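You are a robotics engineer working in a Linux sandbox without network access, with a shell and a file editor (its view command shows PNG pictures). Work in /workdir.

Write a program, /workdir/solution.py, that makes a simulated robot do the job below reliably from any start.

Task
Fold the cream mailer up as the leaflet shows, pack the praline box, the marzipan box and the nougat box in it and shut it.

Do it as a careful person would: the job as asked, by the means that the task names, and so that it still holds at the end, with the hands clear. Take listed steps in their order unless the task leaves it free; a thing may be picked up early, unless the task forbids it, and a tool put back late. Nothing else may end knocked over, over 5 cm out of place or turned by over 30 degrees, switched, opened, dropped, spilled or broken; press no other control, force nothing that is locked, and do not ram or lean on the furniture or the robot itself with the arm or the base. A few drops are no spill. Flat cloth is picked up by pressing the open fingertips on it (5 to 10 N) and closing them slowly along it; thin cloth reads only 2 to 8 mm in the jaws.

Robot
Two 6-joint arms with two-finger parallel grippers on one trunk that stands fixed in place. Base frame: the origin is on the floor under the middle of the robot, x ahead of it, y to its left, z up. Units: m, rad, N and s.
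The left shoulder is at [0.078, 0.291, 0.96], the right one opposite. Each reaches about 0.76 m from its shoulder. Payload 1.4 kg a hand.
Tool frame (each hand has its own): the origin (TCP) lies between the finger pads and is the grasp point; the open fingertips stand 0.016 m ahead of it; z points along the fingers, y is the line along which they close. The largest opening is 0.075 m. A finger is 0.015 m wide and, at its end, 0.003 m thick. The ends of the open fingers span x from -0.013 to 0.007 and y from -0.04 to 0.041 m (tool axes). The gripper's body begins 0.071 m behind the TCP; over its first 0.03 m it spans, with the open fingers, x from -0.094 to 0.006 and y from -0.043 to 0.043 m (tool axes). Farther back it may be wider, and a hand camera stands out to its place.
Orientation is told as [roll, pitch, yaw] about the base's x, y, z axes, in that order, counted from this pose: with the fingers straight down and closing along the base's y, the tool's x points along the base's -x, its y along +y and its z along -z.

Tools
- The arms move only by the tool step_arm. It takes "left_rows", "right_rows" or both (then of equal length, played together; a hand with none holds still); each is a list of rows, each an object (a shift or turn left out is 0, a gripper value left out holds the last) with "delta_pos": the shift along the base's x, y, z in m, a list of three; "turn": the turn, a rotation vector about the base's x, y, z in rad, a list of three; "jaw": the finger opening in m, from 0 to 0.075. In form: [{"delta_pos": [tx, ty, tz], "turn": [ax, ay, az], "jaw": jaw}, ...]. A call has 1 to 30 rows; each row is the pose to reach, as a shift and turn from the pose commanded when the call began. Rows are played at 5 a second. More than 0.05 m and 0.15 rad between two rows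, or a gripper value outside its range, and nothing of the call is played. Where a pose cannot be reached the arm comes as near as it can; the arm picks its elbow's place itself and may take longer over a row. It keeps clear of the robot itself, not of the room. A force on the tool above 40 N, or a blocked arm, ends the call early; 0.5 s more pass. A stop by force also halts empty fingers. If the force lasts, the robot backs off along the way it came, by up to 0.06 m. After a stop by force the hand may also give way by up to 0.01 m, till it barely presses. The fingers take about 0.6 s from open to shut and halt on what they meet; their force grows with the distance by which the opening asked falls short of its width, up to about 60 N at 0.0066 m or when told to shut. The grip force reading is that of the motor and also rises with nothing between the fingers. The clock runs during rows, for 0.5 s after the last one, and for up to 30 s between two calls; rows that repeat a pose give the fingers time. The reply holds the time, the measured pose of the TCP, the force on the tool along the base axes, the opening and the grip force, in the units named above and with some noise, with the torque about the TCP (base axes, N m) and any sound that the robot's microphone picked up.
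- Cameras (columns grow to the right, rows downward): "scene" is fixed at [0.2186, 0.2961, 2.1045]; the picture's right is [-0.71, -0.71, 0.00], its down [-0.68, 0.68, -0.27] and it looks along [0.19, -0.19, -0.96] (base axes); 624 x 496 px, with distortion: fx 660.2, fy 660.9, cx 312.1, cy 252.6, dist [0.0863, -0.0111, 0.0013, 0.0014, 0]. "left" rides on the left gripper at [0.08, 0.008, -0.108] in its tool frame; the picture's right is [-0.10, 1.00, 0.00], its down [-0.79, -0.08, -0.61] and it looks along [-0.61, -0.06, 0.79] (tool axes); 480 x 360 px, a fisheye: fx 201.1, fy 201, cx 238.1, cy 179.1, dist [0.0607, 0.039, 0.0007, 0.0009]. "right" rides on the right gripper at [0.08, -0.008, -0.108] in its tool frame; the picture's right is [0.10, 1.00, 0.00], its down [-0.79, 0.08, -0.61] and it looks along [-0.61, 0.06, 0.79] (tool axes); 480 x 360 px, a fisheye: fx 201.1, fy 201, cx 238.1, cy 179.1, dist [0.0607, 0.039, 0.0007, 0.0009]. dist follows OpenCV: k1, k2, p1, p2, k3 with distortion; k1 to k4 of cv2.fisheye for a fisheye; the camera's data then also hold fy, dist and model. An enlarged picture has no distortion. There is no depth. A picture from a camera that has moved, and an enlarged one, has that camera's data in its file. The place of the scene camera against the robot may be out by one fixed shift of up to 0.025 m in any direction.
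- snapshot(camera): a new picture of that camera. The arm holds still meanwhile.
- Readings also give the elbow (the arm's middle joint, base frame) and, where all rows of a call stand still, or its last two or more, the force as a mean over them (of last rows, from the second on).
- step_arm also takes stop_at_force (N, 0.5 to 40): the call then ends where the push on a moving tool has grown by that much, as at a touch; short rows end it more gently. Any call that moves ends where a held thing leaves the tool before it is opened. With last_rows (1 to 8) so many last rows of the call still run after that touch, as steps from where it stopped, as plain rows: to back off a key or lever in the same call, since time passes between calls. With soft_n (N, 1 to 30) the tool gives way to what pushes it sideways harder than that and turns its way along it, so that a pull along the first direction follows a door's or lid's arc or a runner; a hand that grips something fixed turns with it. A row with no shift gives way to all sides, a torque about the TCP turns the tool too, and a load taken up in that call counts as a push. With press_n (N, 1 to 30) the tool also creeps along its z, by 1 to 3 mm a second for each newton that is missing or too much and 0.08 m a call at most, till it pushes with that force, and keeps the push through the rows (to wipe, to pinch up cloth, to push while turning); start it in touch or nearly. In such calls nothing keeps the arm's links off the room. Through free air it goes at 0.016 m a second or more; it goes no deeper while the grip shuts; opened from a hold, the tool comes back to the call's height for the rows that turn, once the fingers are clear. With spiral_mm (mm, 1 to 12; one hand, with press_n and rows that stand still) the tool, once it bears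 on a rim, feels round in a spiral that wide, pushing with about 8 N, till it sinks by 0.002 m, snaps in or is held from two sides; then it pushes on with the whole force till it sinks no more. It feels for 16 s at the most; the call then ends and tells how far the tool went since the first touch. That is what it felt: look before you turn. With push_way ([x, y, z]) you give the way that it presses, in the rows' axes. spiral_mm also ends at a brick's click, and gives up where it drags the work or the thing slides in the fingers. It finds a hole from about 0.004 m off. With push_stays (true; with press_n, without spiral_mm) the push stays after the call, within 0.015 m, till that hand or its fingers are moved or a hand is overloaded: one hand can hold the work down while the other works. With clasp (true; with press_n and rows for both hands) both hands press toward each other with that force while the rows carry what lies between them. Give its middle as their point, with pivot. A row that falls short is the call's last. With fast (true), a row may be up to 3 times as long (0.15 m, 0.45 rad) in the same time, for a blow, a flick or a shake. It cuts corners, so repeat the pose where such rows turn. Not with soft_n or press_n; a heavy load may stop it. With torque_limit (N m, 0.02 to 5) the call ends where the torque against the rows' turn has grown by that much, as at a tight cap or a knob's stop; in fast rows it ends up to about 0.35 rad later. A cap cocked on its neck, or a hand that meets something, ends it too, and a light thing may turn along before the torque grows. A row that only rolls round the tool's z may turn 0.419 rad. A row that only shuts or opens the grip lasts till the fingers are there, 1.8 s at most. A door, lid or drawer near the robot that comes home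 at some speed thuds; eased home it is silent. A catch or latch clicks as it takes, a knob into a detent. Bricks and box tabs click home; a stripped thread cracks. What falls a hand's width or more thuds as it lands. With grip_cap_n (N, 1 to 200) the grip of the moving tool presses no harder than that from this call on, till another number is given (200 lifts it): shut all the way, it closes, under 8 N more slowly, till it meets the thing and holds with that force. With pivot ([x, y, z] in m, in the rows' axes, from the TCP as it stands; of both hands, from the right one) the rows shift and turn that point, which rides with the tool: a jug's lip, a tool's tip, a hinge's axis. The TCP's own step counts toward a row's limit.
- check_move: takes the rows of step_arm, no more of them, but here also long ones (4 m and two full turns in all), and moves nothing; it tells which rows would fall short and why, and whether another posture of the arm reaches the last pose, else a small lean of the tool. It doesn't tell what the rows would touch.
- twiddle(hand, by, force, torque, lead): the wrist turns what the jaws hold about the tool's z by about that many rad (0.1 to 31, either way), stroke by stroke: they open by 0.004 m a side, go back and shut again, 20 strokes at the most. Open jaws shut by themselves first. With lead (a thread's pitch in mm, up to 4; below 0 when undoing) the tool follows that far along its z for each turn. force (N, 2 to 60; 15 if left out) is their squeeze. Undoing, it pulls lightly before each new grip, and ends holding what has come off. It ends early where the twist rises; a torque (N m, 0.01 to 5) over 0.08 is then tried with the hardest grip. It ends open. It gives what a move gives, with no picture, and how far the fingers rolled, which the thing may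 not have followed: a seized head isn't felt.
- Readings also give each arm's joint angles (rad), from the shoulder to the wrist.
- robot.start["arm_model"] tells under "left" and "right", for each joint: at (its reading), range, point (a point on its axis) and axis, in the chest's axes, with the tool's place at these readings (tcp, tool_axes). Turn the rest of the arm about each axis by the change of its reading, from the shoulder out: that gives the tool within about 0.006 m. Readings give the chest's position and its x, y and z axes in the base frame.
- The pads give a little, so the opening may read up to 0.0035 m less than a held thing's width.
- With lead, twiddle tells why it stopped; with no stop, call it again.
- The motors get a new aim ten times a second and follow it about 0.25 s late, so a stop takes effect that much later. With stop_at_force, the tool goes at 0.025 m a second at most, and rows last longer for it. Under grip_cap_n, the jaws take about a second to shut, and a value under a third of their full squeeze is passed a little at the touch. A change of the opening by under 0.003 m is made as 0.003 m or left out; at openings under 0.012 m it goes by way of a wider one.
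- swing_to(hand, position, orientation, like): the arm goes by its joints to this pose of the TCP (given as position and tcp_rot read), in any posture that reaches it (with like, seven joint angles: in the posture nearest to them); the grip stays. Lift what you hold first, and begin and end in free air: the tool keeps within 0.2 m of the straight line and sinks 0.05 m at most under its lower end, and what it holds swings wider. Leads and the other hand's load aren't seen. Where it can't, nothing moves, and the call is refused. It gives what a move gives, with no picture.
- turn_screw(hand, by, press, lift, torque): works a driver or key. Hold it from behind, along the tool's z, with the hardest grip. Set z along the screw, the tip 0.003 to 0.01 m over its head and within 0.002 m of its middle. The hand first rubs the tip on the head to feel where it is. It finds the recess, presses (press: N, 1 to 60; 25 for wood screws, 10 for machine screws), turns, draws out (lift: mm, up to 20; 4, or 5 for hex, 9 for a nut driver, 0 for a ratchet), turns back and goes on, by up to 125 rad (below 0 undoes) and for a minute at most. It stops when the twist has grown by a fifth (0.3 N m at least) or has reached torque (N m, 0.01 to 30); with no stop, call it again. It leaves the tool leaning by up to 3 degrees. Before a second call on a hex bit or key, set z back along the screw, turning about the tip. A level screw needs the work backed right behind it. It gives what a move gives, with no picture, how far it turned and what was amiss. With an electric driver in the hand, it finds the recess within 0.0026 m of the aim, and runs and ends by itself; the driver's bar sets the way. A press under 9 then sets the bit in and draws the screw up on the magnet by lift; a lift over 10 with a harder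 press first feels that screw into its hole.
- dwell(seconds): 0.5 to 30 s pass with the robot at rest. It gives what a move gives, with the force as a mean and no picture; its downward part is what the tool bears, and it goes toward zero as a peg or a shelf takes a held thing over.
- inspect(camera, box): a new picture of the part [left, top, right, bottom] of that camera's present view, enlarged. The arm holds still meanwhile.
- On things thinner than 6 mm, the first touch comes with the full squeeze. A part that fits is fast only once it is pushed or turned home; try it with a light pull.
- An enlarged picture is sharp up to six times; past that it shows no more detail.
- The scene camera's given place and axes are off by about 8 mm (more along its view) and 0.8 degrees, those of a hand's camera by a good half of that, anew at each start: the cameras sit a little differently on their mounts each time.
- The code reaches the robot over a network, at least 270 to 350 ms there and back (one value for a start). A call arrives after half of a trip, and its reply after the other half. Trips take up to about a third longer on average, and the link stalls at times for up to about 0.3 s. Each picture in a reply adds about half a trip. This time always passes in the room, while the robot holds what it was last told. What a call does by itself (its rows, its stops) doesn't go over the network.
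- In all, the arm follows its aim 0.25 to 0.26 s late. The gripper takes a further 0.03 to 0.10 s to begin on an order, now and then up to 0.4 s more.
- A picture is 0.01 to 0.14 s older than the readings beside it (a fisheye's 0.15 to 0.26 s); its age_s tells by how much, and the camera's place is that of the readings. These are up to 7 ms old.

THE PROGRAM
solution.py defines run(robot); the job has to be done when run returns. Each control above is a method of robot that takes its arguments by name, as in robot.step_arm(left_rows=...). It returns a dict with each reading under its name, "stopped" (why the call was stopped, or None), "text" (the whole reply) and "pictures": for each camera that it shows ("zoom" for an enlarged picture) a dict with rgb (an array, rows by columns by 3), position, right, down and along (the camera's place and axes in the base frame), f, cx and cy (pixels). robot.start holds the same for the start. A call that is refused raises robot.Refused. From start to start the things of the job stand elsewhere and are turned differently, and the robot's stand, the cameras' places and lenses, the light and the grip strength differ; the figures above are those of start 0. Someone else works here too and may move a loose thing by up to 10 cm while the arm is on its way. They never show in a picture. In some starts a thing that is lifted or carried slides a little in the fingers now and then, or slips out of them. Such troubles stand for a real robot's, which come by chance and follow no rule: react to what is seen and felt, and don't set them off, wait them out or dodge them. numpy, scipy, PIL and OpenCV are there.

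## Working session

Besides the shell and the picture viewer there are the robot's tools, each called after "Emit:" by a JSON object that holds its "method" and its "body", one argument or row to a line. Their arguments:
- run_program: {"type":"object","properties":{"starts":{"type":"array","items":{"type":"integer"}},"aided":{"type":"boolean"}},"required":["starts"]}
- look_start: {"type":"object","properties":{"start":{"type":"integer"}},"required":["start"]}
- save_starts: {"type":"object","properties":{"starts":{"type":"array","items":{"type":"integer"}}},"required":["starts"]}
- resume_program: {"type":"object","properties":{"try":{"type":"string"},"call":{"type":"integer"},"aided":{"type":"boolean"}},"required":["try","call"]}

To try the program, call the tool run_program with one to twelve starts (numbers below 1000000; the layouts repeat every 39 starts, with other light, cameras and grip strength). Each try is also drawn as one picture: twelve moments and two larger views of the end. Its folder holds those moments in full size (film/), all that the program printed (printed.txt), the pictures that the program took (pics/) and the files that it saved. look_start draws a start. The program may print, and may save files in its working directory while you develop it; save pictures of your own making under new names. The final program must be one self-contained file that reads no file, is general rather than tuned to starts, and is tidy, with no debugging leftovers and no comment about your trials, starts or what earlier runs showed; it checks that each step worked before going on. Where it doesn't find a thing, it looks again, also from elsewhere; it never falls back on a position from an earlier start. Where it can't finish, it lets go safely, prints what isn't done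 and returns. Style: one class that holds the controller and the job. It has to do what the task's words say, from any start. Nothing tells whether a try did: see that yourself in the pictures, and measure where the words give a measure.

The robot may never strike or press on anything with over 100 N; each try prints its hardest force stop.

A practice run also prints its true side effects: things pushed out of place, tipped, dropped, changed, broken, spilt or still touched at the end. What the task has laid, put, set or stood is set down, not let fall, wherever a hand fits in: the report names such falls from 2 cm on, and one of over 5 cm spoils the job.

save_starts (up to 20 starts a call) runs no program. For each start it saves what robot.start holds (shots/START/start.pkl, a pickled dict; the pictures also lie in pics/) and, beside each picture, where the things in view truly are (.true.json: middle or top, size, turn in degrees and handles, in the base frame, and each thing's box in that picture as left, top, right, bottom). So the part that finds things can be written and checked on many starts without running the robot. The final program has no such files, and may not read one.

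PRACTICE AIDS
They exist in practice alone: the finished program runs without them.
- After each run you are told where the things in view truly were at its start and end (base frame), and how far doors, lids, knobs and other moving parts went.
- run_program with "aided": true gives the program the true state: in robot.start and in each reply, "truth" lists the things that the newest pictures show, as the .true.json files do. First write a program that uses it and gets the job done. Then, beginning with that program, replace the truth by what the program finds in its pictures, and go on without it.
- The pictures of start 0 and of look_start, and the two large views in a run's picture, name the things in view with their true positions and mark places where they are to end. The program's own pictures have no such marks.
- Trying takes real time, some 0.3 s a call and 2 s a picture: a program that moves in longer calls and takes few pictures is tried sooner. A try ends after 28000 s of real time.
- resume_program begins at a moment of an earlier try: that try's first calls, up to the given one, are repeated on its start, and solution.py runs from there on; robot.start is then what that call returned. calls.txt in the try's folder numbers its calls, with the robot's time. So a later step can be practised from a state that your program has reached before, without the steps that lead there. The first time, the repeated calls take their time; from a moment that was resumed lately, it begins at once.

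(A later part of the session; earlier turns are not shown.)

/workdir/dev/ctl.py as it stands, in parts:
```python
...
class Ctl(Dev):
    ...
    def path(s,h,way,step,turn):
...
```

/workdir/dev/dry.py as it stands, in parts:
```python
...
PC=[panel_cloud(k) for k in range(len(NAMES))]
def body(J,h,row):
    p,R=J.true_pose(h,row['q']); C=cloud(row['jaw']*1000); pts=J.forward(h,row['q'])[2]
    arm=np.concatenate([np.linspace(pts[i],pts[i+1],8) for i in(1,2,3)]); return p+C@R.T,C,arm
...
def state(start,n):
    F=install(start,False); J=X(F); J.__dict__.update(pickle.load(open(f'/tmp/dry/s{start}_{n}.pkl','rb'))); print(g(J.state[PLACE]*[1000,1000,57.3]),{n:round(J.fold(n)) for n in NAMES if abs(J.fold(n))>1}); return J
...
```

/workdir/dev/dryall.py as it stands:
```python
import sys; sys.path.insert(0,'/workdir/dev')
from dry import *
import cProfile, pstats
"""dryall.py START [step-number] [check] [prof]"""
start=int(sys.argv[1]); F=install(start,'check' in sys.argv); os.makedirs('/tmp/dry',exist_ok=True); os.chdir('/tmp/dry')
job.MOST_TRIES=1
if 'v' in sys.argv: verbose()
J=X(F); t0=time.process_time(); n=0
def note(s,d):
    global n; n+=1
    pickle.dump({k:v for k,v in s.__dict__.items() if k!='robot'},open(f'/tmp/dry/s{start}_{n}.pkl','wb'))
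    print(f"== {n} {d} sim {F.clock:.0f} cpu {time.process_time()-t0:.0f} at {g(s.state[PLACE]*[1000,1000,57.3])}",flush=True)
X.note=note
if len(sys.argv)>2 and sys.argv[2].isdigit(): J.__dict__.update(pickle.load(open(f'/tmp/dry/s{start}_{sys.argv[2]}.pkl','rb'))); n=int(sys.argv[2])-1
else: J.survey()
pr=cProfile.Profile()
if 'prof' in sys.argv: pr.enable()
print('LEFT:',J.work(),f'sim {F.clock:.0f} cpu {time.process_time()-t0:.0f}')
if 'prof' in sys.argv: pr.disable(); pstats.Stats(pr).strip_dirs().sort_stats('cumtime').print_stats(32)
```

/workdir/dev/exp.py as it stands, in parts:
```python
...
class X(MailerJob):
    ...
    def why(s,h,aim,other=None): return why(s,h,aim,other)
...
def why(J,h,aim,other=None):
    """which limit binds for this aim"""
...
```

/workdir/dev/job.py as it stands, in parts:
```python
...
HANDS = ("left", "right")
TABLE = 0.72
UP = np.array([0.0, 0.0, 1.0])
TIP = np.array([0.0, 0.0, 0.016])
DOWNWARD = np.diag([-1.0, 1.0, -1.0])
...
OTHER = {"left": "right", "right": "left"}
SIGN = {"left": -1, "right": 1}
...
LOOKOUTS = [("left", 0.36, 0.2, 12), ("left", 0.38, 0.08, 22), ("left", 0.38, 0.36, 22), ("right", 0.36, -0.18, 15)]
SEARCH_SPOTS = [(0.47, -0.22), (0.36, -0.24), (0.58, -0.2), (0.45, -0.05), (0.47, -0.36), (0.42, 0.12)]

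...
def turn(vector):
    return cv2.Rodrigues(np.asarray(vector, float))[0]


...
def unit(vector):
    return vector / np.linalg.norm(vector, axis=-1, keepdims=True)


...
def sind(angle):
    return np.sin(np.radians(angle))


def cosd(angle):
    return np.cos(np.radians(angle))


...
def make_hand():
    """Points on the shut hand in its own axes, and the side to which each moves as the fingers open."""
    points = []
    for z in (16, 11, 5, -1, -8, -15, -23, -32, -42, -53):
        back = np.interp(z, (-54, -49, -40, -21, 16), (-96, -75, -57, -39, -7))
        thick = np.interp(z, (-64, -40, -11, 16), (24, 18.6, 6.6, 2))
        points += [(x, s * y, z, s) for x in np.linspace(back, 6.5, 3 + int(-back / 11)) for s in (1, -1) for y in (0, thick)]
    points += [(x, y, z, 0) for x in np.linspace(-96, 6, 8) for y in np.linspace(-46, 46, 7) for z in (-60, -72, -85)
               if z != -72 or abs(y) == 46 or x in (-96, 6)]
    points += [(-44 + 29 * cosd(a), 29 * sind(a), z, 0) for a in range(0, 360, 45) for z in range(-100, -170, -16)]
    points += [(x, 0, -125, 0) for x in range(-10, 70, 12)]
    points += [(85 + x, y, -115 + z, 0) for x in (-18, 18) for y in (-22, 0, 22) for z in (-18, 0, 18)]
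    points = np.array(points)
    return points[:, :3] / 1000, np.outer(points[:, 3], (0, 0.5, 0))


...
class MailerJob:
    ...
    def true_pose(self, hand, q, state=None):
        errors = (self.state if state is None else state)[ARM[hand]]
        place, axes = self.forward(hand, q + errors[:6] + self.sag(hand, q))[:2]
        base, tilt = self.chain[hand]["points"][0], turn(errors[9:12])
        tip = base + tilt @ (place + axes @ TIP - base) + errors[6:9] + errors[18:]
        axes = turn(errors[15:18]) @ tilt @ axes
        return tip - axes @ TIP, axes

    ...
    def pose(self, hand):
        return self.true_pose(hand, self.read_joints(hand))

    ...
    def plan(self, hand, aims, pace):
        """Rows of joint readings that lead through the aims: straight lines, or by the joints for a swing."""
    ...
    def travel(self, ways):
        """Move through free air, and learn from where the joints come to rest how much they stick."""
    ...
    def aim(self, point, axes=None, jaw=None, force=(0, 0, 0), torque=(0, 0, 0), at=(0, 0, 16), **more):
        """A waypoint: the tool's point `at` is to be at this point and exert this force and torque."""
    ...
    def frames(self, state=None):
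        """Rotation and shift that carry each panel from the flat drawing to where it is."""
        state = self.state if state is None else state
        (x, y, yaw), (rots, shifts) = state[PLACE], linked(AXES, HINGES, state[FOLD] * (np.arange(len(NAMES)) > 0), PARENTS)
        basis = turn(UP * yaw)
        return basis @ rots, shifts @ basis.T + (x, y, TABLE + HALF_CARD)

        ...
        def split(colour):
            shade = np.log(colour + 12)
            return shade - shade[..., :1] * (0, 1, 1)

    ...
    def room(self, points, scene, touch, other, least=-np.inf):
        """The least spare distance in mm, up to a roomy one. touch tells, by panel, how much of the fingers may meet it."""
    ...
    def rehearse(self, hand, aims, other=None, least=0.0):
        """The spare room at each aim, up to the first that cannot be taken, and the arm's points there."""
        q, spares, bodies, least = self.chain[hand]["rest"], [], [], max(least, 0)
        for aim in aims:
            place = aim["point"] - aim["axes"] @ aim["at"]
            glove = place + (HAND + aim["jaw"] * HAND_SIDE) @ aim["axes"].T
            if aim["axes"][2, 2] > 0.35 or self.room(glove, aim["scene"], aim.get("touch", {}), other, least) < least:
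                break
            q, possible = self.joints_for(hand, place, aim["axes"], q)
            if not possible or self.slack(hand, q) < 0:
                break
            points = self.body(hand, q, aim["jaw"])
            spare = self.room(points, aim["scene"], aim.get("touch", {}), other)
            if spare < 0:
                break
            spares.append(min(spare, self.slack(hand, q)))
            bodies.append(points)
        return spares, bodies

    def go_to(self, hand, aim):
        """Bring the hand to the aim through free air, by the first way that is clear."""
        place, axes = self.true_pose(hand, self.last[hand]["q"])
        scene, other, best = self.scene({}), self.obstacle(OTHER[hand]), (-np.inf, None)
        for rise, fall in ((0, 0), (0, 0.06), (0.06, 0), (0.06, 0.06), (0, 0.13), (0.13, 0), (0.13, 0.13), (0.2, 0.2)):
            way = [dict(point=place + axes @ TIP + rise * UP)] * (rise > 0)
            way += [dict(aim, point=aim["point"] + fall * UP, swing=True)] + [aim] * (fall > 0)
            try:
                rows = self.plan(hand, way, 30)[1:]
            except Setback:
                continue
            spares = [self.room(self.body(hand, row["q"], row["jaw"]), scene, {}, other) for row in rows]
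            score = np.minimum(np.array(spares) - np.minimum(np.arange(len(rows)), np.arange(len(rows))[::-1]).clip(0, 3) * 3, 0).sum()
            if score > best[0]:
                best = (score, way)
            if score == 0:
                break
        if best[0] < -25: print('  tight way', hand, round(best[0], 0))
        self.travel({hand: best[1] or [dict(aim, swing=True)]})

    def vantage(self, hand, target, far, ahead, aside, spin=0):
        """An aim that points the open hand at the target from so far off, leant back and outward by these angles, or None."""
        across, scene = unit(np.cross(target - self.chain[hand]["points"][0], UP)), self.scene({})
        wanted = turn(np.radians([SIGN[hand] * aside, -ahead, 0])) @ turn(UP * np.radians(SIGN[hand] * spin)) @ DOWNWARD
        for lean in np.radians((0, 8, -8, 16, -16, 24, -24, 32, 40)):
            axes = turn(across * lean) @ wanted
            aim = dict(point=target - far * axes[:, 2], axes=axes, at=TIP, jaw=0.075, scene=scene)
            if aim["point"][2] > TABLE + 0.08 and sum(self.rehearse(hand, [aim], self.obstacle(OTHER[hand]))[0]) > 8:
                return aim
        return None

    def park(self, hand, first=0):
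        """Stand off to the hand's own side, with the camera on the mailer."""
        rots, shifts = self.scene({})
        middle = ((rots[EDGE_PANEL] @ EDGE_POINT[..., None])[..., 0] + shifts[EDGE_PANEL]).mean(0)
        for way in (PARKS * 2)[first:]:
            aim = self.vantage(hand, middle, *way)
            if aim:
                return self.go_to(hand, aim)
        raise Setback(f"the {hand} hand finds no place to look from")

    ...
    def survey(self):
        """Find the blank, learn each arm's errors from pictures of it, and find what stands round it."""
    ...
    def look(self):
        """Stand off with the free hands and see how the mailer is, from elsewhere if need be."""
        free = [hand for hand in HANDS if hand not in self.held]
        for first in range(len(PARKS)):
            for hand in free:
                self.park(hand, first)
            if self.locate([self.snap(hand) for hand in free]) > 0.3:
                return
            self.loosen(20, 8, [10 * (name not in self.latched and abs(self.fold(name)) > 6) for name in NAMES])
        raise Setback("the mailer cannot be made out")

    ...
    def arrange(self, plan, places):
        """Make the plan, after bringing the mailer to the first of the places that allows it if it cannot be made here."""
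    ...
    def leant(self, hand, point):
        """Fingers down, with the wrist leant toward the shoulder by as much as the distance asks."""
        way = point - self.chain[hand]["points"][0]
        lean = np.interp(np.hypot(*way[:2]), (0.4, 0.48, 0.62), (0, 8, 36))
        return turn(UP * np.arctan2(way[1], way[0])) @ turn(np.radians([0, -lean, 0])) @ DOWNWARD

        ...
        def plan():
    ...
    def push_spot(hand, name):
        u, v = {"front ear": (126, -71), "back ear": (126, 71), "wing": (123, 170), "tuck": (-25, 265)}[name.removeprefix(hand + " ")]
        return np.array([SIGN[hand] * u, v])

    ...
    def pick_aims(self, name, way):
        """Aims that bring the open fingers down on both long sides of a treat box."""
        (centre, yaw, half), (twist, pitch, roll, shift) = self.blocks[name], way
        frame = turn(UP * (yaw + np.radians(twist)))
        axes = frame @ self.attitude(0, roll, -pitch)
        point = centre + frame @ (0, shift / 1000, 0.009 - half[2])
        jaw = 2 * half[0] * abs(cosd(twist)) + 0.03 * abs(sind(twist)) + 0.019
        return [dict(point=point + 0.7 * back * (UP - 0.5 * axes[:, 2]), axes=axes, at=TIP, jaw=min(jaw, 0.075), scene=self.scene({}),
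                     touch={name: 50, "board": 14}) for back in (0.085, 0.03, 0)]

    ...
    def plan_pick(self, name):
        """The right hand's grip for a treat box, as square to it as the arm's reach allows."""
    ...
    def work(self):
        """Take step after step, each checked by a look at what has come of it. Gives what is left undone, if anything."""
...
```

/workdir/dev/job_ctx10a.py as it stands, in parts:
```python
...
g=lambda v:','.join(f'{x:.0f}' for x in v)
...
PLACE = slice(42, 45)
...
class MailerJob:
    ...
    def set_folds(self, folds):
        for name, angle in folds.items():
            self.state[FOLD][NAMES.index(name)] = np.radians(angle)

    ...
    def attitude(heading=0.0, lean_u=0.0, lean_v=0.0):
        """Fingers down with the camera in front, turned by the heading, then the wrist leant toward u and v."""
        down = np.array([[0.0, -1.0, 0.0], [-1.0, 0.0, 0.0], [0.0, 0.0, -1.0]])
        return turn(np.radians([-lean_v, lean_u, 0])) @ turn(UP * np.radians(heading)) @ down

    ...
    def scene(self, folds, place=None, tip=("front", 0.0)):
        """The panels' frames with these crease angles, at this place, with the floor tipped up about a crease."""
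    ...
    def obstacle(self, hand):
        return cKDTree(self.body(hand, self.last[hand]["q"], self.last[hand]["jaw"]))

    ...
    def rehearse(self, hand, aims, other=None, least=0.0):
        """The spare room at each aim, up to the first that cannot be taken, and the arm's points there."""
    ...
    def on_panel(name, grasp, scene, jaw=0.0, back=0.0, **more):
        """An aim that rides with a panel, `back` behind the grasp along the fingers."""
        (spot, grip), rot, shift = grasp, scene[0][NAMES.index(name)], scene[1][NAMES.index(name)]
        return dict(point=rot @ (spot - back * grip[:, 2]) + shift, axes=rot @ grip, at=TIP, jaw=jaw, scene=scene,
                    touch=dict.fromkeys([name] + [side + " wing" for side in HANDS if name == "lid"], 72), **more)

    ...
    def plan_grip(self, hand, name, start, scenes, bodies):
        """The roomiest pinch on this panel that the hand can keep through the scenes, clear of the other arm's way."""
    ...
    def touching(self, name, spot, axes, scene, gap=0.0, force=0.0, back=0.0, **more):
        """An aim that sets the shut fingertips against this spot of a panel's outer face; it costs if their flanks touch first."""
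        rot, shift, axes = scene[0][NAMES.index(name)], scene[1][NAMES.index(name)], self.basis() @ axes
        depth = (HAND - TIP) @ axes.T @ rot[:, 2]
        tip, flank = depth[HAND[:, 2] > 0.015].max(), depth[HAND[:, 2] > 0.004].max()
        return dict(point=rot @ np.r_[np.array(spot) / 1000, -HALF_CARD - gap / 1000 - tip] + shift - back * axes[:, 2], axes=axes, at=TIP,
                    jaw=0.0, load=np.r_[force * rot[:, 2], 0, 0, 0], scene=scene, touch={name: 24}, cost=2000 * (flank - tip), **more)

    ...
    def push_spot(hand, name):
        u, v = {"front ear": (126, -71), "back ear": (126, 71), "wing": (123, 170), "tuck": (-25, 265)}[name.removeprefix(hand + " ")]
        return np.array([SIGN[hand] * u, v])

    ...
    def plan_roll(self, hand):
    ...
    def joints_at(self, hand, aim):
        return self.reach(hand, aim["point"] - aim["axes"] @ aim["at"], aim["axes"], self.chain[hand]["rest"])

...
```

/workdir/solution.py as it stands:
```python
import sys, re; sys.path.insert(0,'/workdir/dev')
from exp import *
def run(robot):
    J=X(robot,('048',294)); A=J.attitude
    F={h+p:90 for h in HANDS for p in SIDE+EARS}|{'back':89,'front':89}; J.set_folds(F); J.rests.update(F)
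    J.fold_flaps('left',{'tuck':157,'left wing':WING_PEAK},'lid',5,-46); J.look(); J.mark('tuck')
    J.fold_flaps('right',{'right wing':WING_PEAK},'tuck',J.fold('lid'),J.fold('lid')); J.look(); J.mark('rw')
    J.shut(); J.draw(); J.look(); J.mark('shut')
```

```bash
cd /workdir; export OMP_NUM_THREADS=1; cat > /tmp/d1.py <<'E'
import sys; sys.path.insert(0,'/workdir/dev')
from dry import *
from collections import Counter
J=state(12,4)
J.state[PLACE]=.395,.1,np.radians(-90); start=J.scene({}); J.set_folds({'front':88})
way,bodies=J.plan_roll('right'); scenes=[J.scene({}),J.scene({},tip=('left outer',10))]
gr=J.plan_grip('left','front',start,scenes,bodies); print(g(gr[0]*1000),g(gr[1][:,2]*100),'cam',g(gr[1][:,0]*100))
J.last['left']=dict(q=J.joints_at('left',J.on_panel('front',gr,scenes[0])),jaw=.003); other=J.obstacle('left')
J.set_folds({'right front ear':88}); name='right back ear'; hand='right'; spot=J.push_spot(hand,name)
ways=[(heading,lean_u,lean_v) for heading in range(-120, 121, 30) for lean_u in (0, 15, 28, 40, 52, 66) for lean_v in (-54, -38, -24, -12, 0, 12)]
for ang in np.linspace(-38,156,10)[4:]:
    sc=J.scene({name:ang}); ok=[]; C=Counter()
    for w in ways:
        a=J.touching(name,spot,J.attitude(*w),sc)
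        if J.rehearse(hand,[a],other)[0]: ok.append(w)
        elif w[1]<=28 and -24<=w[2]: C[J.why(hand,a,other).split('=')[0].split('@')[0]]+=1
    print(round(ang),len(ok),ok[:12],C.most_common(4))
E
python3 /tmp/d1.py 2>&1 | cut -c1-330 | head -60; grep -n -A12 "def plan_swing" dev/job_ctx10a.py | cut -c1-200; cut -c1-200 runs/044_*/printed.txt | head -20
```

```text
420,200,-102 {'front': 64, 'back': 91, 'lid': -31, 'right back ear': -38, 'right wing': -2, 'left back ear': -38}
-38,-108,0 87,50,0 cam -50,87,0
48 33 [(-90, 28, 12), (-90, 40, 12), (-60, 28, -54), (-60, 28, -12), (-60, 28, 0), (-60, 28, 12), (-60, 40, -24), (-60, 40, -12), (-60, 40, 0), (-60, 40, 12), (-30, 28, -54), (-30, 28, -12)] [('right back ear', 42), ('right wing', 34), ('joint5', 23), ('joint3', 2)]
70 41 [(-90, 40, 12), (-60, 15, -54), (-60, 15, -12), (-60, 28, -54), (-60, 28, -38), (-60, 28, -24), (-60, 28, -12), (-60, 28, 0), (-60, 40, -24), (-60, 40, -12), (-60, 40, 0), (-60, 40, 12)] [('right back ear', 39), ('joint5', 24), ('right wing', 24), ('lid', 6)]
91 23 [(-60, 15, -24), (-60, 15, -12), (-60, 28, -38), (-60, 28, -24), (-60, 28, -12), (-60, 28, 0), (-60, 40, -24), (-60, 40, -12), (-60, 40, 0), (-30, 28, -24), (-30, 40, -38), (-30, 40, -24)] [('right back ear', 28), ('right wing', 26), ('joint5', 24), ('right front ear', 13)]
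113 3 [(-60, 40, 0), (-30, 52, -12), (90, 52, 0)] [('right back ear', 38), ('joint5', 24), ('right wing', 16), ('right front ear', 15)]
134 0 [] [('right back ear', 39), ('joint5', 24), ('right wing', 18), ('lid', 7)]
156 2 [(120, 28, -12), (120, 40, -12)] [('joint5', 24), ('right back ear', 21), ('lid', 20), ('right wing', 12)]
1322:    def plan_swing(self, hand, name, last):
1323-        """The tool's axes, by the flap's angle, for pushing it round its crease with the shut fingertips."""
1324-        first, spot = self.fold(name), self.push_spot(hand, name)
1325-        keys = np.linspace(first, last, 2 + int((last - first) / 24))
1326-        ways = [(np.hypot(lean_u, lean_v) / 30, self.attitude(heading, SIGN[hand] * lean_u, lean_v))
1327-                for heading in range(-120, 121, 30) for lean_u in (0, 15, 28, 40, 52, 66) for lean_v in (-54, -38, -24, -12, 0, 12)]
1328-        stations = [lambda axes, scene=self.scene({name: angle}): [self.touching(name, spot, axes, scene)] for angle in keys]
1329-        stations[0] = lambda axes, scene=self.scene({}): [dict(self.touching(name, spot, axes, scene, 19, back=back), touch={})
1330-                                                          for back in (0, 0.02, 0.045)]
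1331-        return Slerp(keys, Rotation.from_matrix(self.thread(hand, stations, ways)))
1332-
1333-    @staticmethod
1334-    def push_spot(hand, name):
{'front': 88, 'back': 86, 'lid': -31, 'right front ear': -10, 'right back ear': -38, 'right wing': 1, 'left front ear': -10, 'left back ear': -38} [0, 88, 86, -31, 0, -10, -38, 0, 0, 0, 1, -10, -38, 0
-28 -29 11 front@6,0,-23=-2 floor@6,0,16=23 table@6,-2,16=25
-28 -36 10 front@6,0,-15=-0 floor@6,-2,16=29 table@6,-2,16=32
-3 -15 11 joint2=-99 right wing@-92,-22,-53=20 lid@-92,0,-53=22
(-15, -15)
[ -43.3 -101.8    0. ] [0.6 0.8 0. ]
#159  426s l=-45,-57,46 e=-1,-1,-3 r=1 F=-0.3,-0.3,-6.1 w=3   | 429,204,-90 FW=88 RFE=-10 LFE=-10 BW=86 RBE=-38? LBE=-38 L=-31?
[held call 159]
right front ear ['46,-39,80/-82,-54', '44,-56,70/-84,-53', '44,-56,70/-84,-53', '44,-56,70/-84,-53', '46,-39,80/-82,-54', '47,0,88/-76,-50', '47,20,86/-74,-45', '47,20,86/-74,-45']
#167 peak 156 448s r=51,-33,21 e=0,-1,1 r=0 F=0.3,-1.5,0.5 w=0   | 429,204,-90 FW=88 RFE=157 LFE=-10 BW=86 RBE=-38 LBE=-38 L=-31?
429,204,-90 FW=88 RFE=86 LFE=-10 BW=86 RBE=-38? LBE=-38 L=-31?
[frontear call 170]
right back ear ['79,-0,62/0,-100', '73,-51,45/-54,-84', '73,-51,45/-54,-84', '76,-35,54/-17,-92', '78,-18,60/23,-80', '78,-18,60/23,-80', '78,-18,60/49,-41', '79,-0,62/62,-0', '64,-0,77/66,50', '64,-1
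#180 peak 156 488s r=49,35,21 e=-1,1,1 r=1 F=0.5,-0.2,1.7 w=0   | 429,204,-90 FW=88 RFE=86 LFE=-10 BW=80 RBE=158 LBE=-38? L=-31
429,204,-90 FW=88 RFE=86 LFE=-10 BW=80 RBE=90? LBE=-38 L=-31?
[backear call 184]
#187 peak  509s r=227,-14,40 e=-0,1,0 r=0 F=0.3,-0.4,-0.3 w=0   | 429,205,-90 tilt9 FW=90 RFE=86 LFE=-11 LOW=8 BW=82 RBE=90? LBE=-37 L=-31?
#191 peak 40,12,12 518s r=168,-15,81 e=5,-0,-6 r=1 F=-1.5,0.2,-0.1 w=0   | 429,204,-90 FW=88 RFE=86 ROW=40 LFE=-11 RWT=9 RIW=8 BW=82 RBE=90 LBE=-36? L=-31?
#192 peak 65,20,20 521s r=105,-16,113 e=-2,-1,5 r=1 F=-0.2,-0.3,0.2 w=22   | 429,204,-90 FW=88 RFE=88 ROW=80 LFE=-11 RWT=7 RIW=6 BW=82 RBE=90 LBE=-36? L=-31?
#193 peak 88,28,28 523s r=61,-12,96 e=4,3,-0 r=1 F=-2.4,0.1,-1.3 w=38   | 429,204,-90 FW=88 RFE=90 ROW=90 LFE=-11 RWT=37 RIW=13 BW=82 RBE=90 LBE=-36? L=-31?
```

```bash
cd /workdir; export OMP_NUM_THREADS=1; cat > /tmp/d1.py <<'E'
import sys; sys.path.insert(0,'/workdir/dev')
from dry import *
from collections import Counter
J=state(12,4)
for hand,place in (('right',(.395,.1,-90)),('left',(.395,.1,-90))):
  J=state(12,4); o=OTHER[hand]
  J.state[PLACE]=place[0],place[1],np.radians(place[2]); start=J.scene({}); J.set_folds({'front':88})
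  if hand=='left': J.set_folds({'right'+p:90 for p in SIDE+EARS})
  way,bodies=J.plan_roll(hand); scenes=[J.scene({}),J.scene({},tip=(o+' outer',10))]
  gr=J.plan_grip(o,'front',J.scene({}),scenes,bodies); print(g(gr[0]*1000),g(gr[1][:,2]*100),'cam',g(gr[1][:,0]*100))
  J.last[o]=dict(q=J.joints_at(o,J.on_panel('front',gr,scenes[0])),jaw=.003); other=J.obstacle(o)
  ways=[(heading,lean_u,lean_v) for heading in range(-150, 151, 30) for lean_u in (0, 15, 28, 40, 52, 66) for lean_v in (-54, -38, -24, -12, 0, 12)]
  for name,sv,first in ((hand+' front ear',-1,0),(hand+' back ear',1,-38)):
    for h in (17,27,37):
      out=[]
      for ang in np.linspace(first,156,10):
        sc=J.scene({name:ang}); ok=0
        for w in ways:
            a=J.touching(name,(SIGN[hand]*126,sv*(54+h)),J.attitude(w[0],SIGN[hand]*w[1],w[2]),sc)
            if J.rehearse(hand,[a],other)[0]: ok+=1
        out.append(ok)
      print(name,h,out)
    J.set_folds({name:88})
E
python3 /tmp/d1.py 2>&1 | cut -c1-330 | head -60
```

```text
420,200,-102 {'front': 64, 'back': 91, 'lid': -31, 'right back ear': -38, 'right wing': -2, 'left back ear': -38}
420,200,-102 {'front': 64, 'back': 91, 'lid': -31, 'right back ear': -38, 'right wing': -2, 'left back ear': -38}
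-26,-106,0 79,61,0 cam -61,79,0
right front ear 17 [47, 66, 74, 80, 70, 55, 42, 27, 14, 5]
right front ear 27 [70, 99, 115, 113, 101, 79, 62, 42, 25, 10]
right front ear 37 [164, 182, 184, 168, 143, 111, 90, 67, 36, 20]
right back ear 17 [16, 13, 15, 25, 39, 50, 23, 3, 0, 3]
right back ear 27 [29, 24, 29, 46, 66, 84, 44, 15, 19, 21]
right back ear 37 [60, 93, 128, 142, 146, 140, 76, 50, 54, 41]
420,200,-102 {'front': 64, 'back': 91, 'lid': -31, 'right back ear': -38, 'right wing': -2, 'left back ear': -38}
26,-106,0 -79,61,0 cam 61,79,-0
left front ear 17 [25, 44, 58, 66, 67, 56, 46, 34, 19, 6]
left front ear 27 [43, 75, 91, 97, 90, 78, 66, 49, 30, 13]
left front ear 37 [138, 160, 157, 146, 130, 107, 92, 71, 40, 22]
left back ear 17 [11, 15, 19, 29, 41, 46, 30, 7, 1, 2]
left back ear 27 [24, 25, 31, 42, 58, 72, 50, 17, 17, 17]
left back ear 37 [60, 91, 122, 138, 144, 139, 82, 52, 49, 39]
```

```bash
cd /workdir; sed -i 's/"front ear": (126, -71), "back ear": (126, 71)/"front ear": (126, -87), "back ear": (126, 87)/' dev/job.py; export OMP_NUM_THREADS=1 OPENBLAS_NUM_THREADS=1; timeout 570 python3 dev/dryall.py 12 4 v check 2>&1 | tail -70 | cut -c1-170
```

```text
== 4 folding the right side sim 0 cpu 0 at 420,200,-102
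     at 420,200,-102 the left hand cannot take the front
  tight way left -111.0
   park:985 go_to:965 (26 rows) arms -25@7
side [395. 100. -90.] (-15, -15) [ -38.1 -107.9    0. ] [0.9 0.5 0. ]
  tight way right -122.0
   swing_flap:1707 go_to:965 (46 rows) right~right wing -4@41
   rolled:95 roll_side:1766 (5 rows) left table -1@5
== 5 folding the left side sim 176 cpu 26 at 395,100,-90
side [395. 100. -90.] (-15, -15) [  26.2 -106.     0. ] [-0.8  0.6  0. ]
  tight way left -30.0
== 6 packing the praline box sim 309 cpu 41 at 395,100,-90
praline box (0, 34, 0, 0) 15
   pack:2002 carry:2013 (9 rows) right~right wing -4@4
   pack:2002 carry:2013 (6 rows) right~right wing -3@1
   pack:2002 carry:2019 (10 rows) right~right wing -4@2
  tight way right -37.0
   carry:2021 go_to:965 (19 rows) right~tuck -3@5
== 7 packing the marzipan box sim 361 cpu 43 at 395,100,-90
marzipan box (0, 27, 0, 0) -15
== 8 packing the nougat box sim 409 cpu 46 at 395,100,-90
nougat box (0, 27, 0, 0) 0
== 9 folding the tuck sim 458 cpu 48 at 395,100,-90
     at 395,100,-90 the right hand cannot take the lid
     at 395,100,-90 the right hand cannot take the lid
     at 395,100,-90 the right hand cannot take the lid
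     at 395,100,-90 the left hand cannot fold the lid's flaps
     at 380,90,-90 the right hand cannot take the lid
     at 380,90,-90 the right hand cannot take the lid
     at 380,90,-90 the right hand cannot take the lid
     at 380,90,-90 the left hand cannot fold the lid's flaps
flaps lid -18 [ 68. 169.   0.] [-1. -0.  0.]
   swing_flap:1707 go_to:965 (37 rows) left joint3 -1@2
== 10 folding the right wing sim 572 cpu 73 at 380,130,-90
flaps tuck -29.000000000000004 [ -1.4 270.4   0. ] [ 0.9 -0.5  0. ]
== 11 shutting the lid sim 630 cpu 81 at 380,130,-90
shut left (-30, -90, -8)
LEFT: None sim 687 cpu 84
```

```bash
cd /workdir; export OMP_NUM_THREADS=1; cat > /tmp/d1.py <<'E'
import sys; sys.path.insert(0,'/workdir/dev')
from dry import *
J=state(12,6); n='praline box'; print(J.blocks[n])
way=J.plan_pick(n); A=J.pick_aims(n,way); k=NAMES.index('right wing')
rots,shifts=J.frames(); P=PC[k]@rots[k].T+shifts[k]
for t in np.linspace(0,1,6):
    a=dict(A[0],point=A[0]['point']+t*(A[2]['point']-A[0]['point'])); q=J.joints_at('right',a); W,C,arm=body(J,'right',dict(q=q,jaw=a['jaw']))
    d,i=cKDTree(P).query(W); print(J.why('right',a),'| fine',round(d.min()*1000),g(C[d.argmin()]*1000))
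E
python3 /tmp/d1.py 2>&1 | cut -c1-330 | head -60
```

```text
395,100,-90 {'front': 89, 'back': 89, 'lid': -31, 'right front ear': 90, 'right back ear': 90, 'right outer': 90, 'right top': 90, 'right inner': 90, 'right wing': -2, 'left front ear': 90, 'left back ear': 90, 'left outer': 90, 'left top': 90, 'left inner': 90}
(array([ 0.6, -0.1,  0.7]), np.float64(-1.7802358370342162), array([0., 0., 0.]))
right wing@67,22,-97=21 joint2=44 lid@103,22,-97=51 | fine 24 85,22,-99
right wing@67,22,-97=6 joint2=44 marzipan box@6,0,16=48 | fine 11 85,22,-99
right wing@103,22,-97=-1 marzipan box@6,0,16=31 joint2=44 | fine 2 85,22,-99
right wing@67,22,-115=1 marzipan box@6,-2,16=18 joint2=44 | fine 2 85,22,-115
right wing@67,22,-133=-4 marzipan box@6,-5,-1=15 table@6,2,16=28 | fine 2 69,22,-131
right wing@103,22,-133=5 table@6,2,16=11 board@6,5,-1=11 | fine 9 85,22,-131
```

```bash
cd /workdir; python3 - <<'E'
s=open('dev/job.py').read()
a=s.index('    def go_to(self, hand, aim):'); b=s.index('    def vantage(')
s=s[:a]+'''    def go_to(self, hand, aim):
        """Bring the hand to the aim through free air, by the shortest way that is clear."""
        def detours(axes):
            return [np.zeros(3), 0.06 * UP, -0.06 * axes[:, 2], 0.13 * UP, 0.08 * UP - 0.09 * axes[:, 2]]

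        place, axes = self.true_pose(hand, self.last[hand]["q"])
        scene, other, best = self.scene({}), self.obstacle(OTHER[hand]), (np.inf, [dict(aim, swing=True)])
        middle = (place + aim["point"]) / 2
        vias = [None] + [np.array([middle[0] + x, middle[1] - SIGN[hand] * y, TABLE + z]) for x, y, z in VIAS]
        for via, (rise, fall) in product(vias, sorted(product(detours(axes), detours(aim["axes"])), key=np.linalg.norm)):
            if best[0] < 3 or via is not None and np.linalg.norm([rise, fall]) > 0.1:
                continue
            way = [dict(point=place + axes @ TIP + rise)] * bool(rise.any())
            way += [] if via is None else [dict(point=via, axes=self.leant(hand, via), swing=True)]
            way += [dict(aim, point=aim["point"] + fall, swing=True)] + [aim] * bool(fall.any())
            try:
                rows = self.plan(hand, way, 30)
            except Setback:
                continue
            joints, cost = np.concatenate([np.linspace(a["q"], b["q"], 3)[1:] for a, b in zip(rows, rows[1:])]), 0.01 * len(rows)
            for i, q in enumerate(joints):
                wanted = min(1.5 * i, 1.5 * (len(joints) - 1 - i), 9)
                cost += max(0, wanted - self.room(self.body(hand, q, rows[1 + i // 2]["jaw"]), scene, aim.get("touch", {}) if wanted < 9 else {}, other))
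                if cost > best[0]:
                    break
            else:
                best = (cost, way)
        if best[0] > 40: print('  tight way', hand, round(best[0], 0))
        self.travel({hand: best[1]})

'''+s[b:]
s=s.replace('SEARCH_SPOTS =','VIAS = [(0, 0.1, 0.24), (-0.06, 0.2, 0.2), (-0.08, 0.1, 0.3)]\nSEARCH_SPOTS =')
s=s.replace('''        q, spares, bodies, least = self.chain[hand]["rest"], [], [], max(least, 0)
''','''        q, spares, bodies, least, before = self.chain[hand]["rest"], [], [], max(least, 0), None
''')
s=s.replace('''            spare = self.room(points, aim["scene"], aim.get("touch", {}), other)
            if spare < 0:
                break
''','''            steps = [points]
            if aim["scene"] is before:
                steps += list(np.linspace(bodies[-1], points, 2 + int(np.abs(points - bodies[-1]).max() / 0.011))[1:-1])
            spare, before = min(self.room(step, aim["scene"], aim.get("touch", {}), other) for step in steps), aim["scene"]
            if spare < 0:
                break
''')
s=s.replace('''for x in (-18, 18) for y in (-22, 0, 22) for z in (-18, 0, 18)]''','''for x, y, z in product((-18, 0, 18), (-22, 0, 22), (-18, 0, 18))]''')
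s=s.replace('''        jaw = 2 * half[0] * abs(cosd(twist)) + 0.03 * abs(sind(twist)) + 0.019
''','''        jaw, scene = 2 * half[0] * abs(cosd(twist)) + 0.03 * abs(sind(twist)) + 0.019, self.scene({})
''').replace('''jaw=min(jaw, 0.075), scene=self.scene({}),''','''jaw=min(jaw, 0.075), scene=scene,''')
s=s.replace('''        free = [hand for hand in HANDS if hand not in self.held]
''','''        free = sorted(set(HANDS) - set(self.held), key=lambda hand: self.pose(hand)[0][2])
''')
open('dev/job.py','w').write(s)
E
export OMP_NUM_THREADS=1 OPENBLAS_NUM_THREADS=1; (timeout 570 python3 dev/dryall.py 12 check > /tmp/o12 2>&1 & timeout 570 python3 dev/dryall.py 5 check > /tmp/o5 2>&1; wait); cut -c1-170 /tmp/o12; echo; cut -c1-170 /tmp/o5
```

```text
== 1 raising the wing sim 12 cpu 1 at 421,167,-84
wing [ 17.2 -24.1  95.5] [ 17.2 -24.1  95.5] hold [-50. 181.   4.] 10.000000000000085
== 2 raising the back wall sim 97 cpu 16 at 355,200,-113
back 162.0 [113.1 184.8   0. ] [-1.  -0.3  0. ] [-60. -42.   4.]
crease [ 420.  200. -102.] 75.0 [-40. -82.   4.] [-37.3 -48.6  79. ]
   crease_front:1601 press:1243 (9 rows) left table -2@9
   raise_back:1568 crease_front:1607 (13 rows) left table -1@1, left~front -5@6, left~left front ear -4@7
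== 3 raising the front wall sim 192 cpu 36 at 420,200,-102
front [0.4 0.9 0. ] 76 118 hold [64. -8.  4.] [ 38.3 -33.3  86.2]
   park:999 go_to:979 (14 rows) hands -0@1
== 4 folding the right side sim 245 cpu 41 at 420,200,-102
   park:999 go_to:979 (32 rows) arms -8@6
side [395. 100. -90.] (-15, -15) [ -38.1 -107.9    0. ] [0.9 0.5 0. ]
   rolled:95 roll_side:1780 (5 rows) left table -1@5
== 5 folding the left side sim 423 cpu 68 at 395,100,-90
side [395. 100. -90.] (-15, -15) [  26.2 -106.     0. ] [-0.8  0.6  0. ]
== 6 packing the praline box sim 557 cpu 83 at 395,100,-90
praline box (12, 27, 0, 0) 15
== 7 packing the marzipan box sim 610 cpu 86 at 395,100,-90
marzipan box (0, 27, 0, 0) -15
   carry:2035 go_to:979 (24 rows) right joint3 -4@20
== 8 packing the nougat box sim 660 cpu 88 at 395,100,-90
nougat box (0, 27, 0, 0) 0
== 9 folding the tuck sim 710 cpu 91 at 395,100,-90
flaps lid -18 [ 68. 169.   0.] [-1. -0.  0.]
   swing_flap:1721 go_to:979 (37 rows) left joint3 -1@2
== 10 folding the right wing sim 823 cpu 114 at 380,130,-90
flaps tuck -29.000000000000004 [ -1.4 270.4   0. ] [ 0.9 -0.5  0. ]
== 11 shutting the lid sim 881 cpu 122 at 380,130,-90
shut left (-30, -90, -8)
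   park:999 go_to:979 (11 rows) hands -0@1
LEFT: None sim 939 cpu 125

== 1 raising the wing sim 12 cpu 1 at 335,194,140
wing [ 17.2 -24.1  95.5] [ 17.2 -24.1  95.5] hold [-50. 181.   4.] 10.00000000000005
== 2 raising the back wall sim 135 cpu 25 at 315,200,-105
back 162.0 [113.1 184.8   0. ] [-1.  -0.3  0. ] [ -0. -42.   4.]
   raise_back:1559 press:1243 (7 rows) left joint2 -1@4
   raise_back:1565 let_go:1248 (10 rows) left joint2 -1@4
Setback in raising the back wall: the left hand finds no place to look from.
Traceback (most recent call last):
  File "/workdir/dev/dryall.py", line 18, in <module>
    print('LEFT:',J.work(),f'sim {F.clock:.0f} cpu {time.process_time()-t0:.0f}')
                  ~~~~~~^^
  File "/workdir/dev/job.py", line 2107, in work
    self.look()
    ~~~~~~~~~^^
  File "/workdir/dev/job.py", line 1121, in look
    self.park(hand, first)
    ~~~~~~~~~^^^^^^^^^^^^^
  File "/workdir/dev/job.py", line 1000, in park
    raise Setback(f"the {hand} hand finds no place to look from")
job.Setback: the left hand finds no place to look from
```

```bash
cd /workdir; export OMP_NUM_THREADS=1; cat > /tmp/d1.py <<'E'
import sys; sys.path.insert(0,'/workdir/dev')
from dry import *
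J=state(5,2); J.set_folds({'back':90,'lid':-31}); J.obstacle=lambda h:cKDTree(np.zeros((1,3)))
W=[(0.26, 12, 38), (0.28, 0, 32), (0.28, 26, 44),(.26,-12,38),(.22,-10,34),(.3,0,52),(.24,0,50)]
for hand in HANDS:
 for x in (.3,.33,.38,.45):
  o=[]
  for y in (.05,.15,.22,.3):
    J.state[PLACE]=x,y,np.radians(-105)
    rots, shifts = J.scene({}); middle = ((rots[EDGE_PANEL] @ EDGE_POINT[..., None])[..., 0] + shifts[EDGE_PANEL]).mean(0)
    o.append(''.join('x' if J.vantage(hand,middle,*w) else '.' for w in W))
  print(hand,x,*o)
E
python3 /tmp/d1.py 2>&1 | cut -c1-330 | head -60
```

```text
315,200,-105 {'right wing': 49}
left 0.3 xxxxx.x x...x.. ....... .......
left 0.33 xxxxx.x x.x.x.. ....x.. ....x..
left 0.38 xxxxx.x xxx.x.. x...x.. ....x..
left 0.45 xxxxx.x xxxxx.. xxx.x.. xx..x..
right 0.3 xxxxxxx xxxxxxx xxxxxxx xxxxxxx
right 0.33 xxxxxxx xxxxxxx xxxxxxx xxxxxxx
right 0.38 xxxxxxx xxxxxxx xxxxxxx xxxxxxx
right 0.45 xxxxxxx xxxxxxx xxxxxxx xxxxxxx
```

```bash
cd /workdir; python3 - <<'E'
s=open('dev/job.py').read()
a=s.index('    def vantage('); b=s.index('    def park(')
s=s[:a]+'''    def vantage(self, hand, target, far, ahead, aside, spin=0):
        """An aim from which the open hand looks at the target from so far off, back and outward by about these angles, or None."""
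        across, scene = unit(np.cross(target - self.chain[hand]["points"][0], UP)), self.scene({})
        for lean, squint in sorted(product((0, 8, -8, 16, -16, 24, -24, 32, 40), (0, 12, 24, 34)), key=lambda way: np.hypot(way[0], way[1] / 2)):
            line, axes = (turn(across * np.radians(lean)) @ turn(np.radians([SIGN[hand] * angle, -ahead, 0]))
                          @ turn(UP * np.radians(SIGN[hand] * spin)) @ DOWNWARD for angle in (aside, max(aside - squint, 0)))
            aim = dict(point=target - far * line[:, 2], axes=axes, at=TIP, jaw=0.075, scene=scene)
            if aim["point"][2] > TABLE + 0.08 and sum(self.rehearse(hand, [aim], self.obstacle(OTHER[hand]))[0]) > 8:
                return aim
        return None

'''+s[b:]
open('dev/job.py','w').write(s)
E
python3 /tmp/d1.py 2>&1 | cut -c1-330 | head -60
```

```text
315,200,-105 {'right wing': 49}
left 0.3 xxxxxxx xxxxxxx xxxxxxx xxxxxxx
left 0.33 xxxxxxx xxxxxxx xxxxxxx xxxxxxx
left 0.38 xxxxxxx xxxxxxx xxxxxxx xxxxxxx
left 0.45 xxxxxxx xxxxxxx xxxxxxx xxxxxxx
right 0.3 xxxxxxx xxxxxxx xxxxxxx xxxxxxx
right 0.33 xxxxxxx xxxxxxx xxxxxxx xxxxxxx
right 0.38 xxxxxxx xxxxxxx xxxxxxx xxxxxxx
right 0.45 xxxxxxx xxxxxxx xxxxxxx xxxxxxx
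```

```bash
cd /workdir
cat > solution.py <<'E'
import sys; sys.path.insert(0,'/workdir/dev')
from exp import *
def run(robot):
    J=X(robot); job.MOST_TRIES=2; X.until=('folding',)
    try:
        J.survey(); print(); print('edge',round(J.table_edge,3),{k:g(v[0]*1000) for k,v in J.blocks.items() if k!='platform'})
        print(J.work())
    except SystemExit: pass
E
cat > dev/batch.sh <<'E'
#!/bin/bash
export OMP_NUM_THREADS=1 OPENBLAS_NUM_THREADS=1; mkdir -p /tmp/out
for s in "$@"; do nice python3 /workdir/dev/dryall.py $s > /tmp/out/$s.txt 2>&1; done
E
chmod +x dev/batch.sh; nohup dev/batch.sh 5 2 22 28 24 19 $(seq 0 38 | grep -v -x -E '5|2|22|28|24|19|12') > /dev/null 2>&1 &
```

```text
(no output)
```

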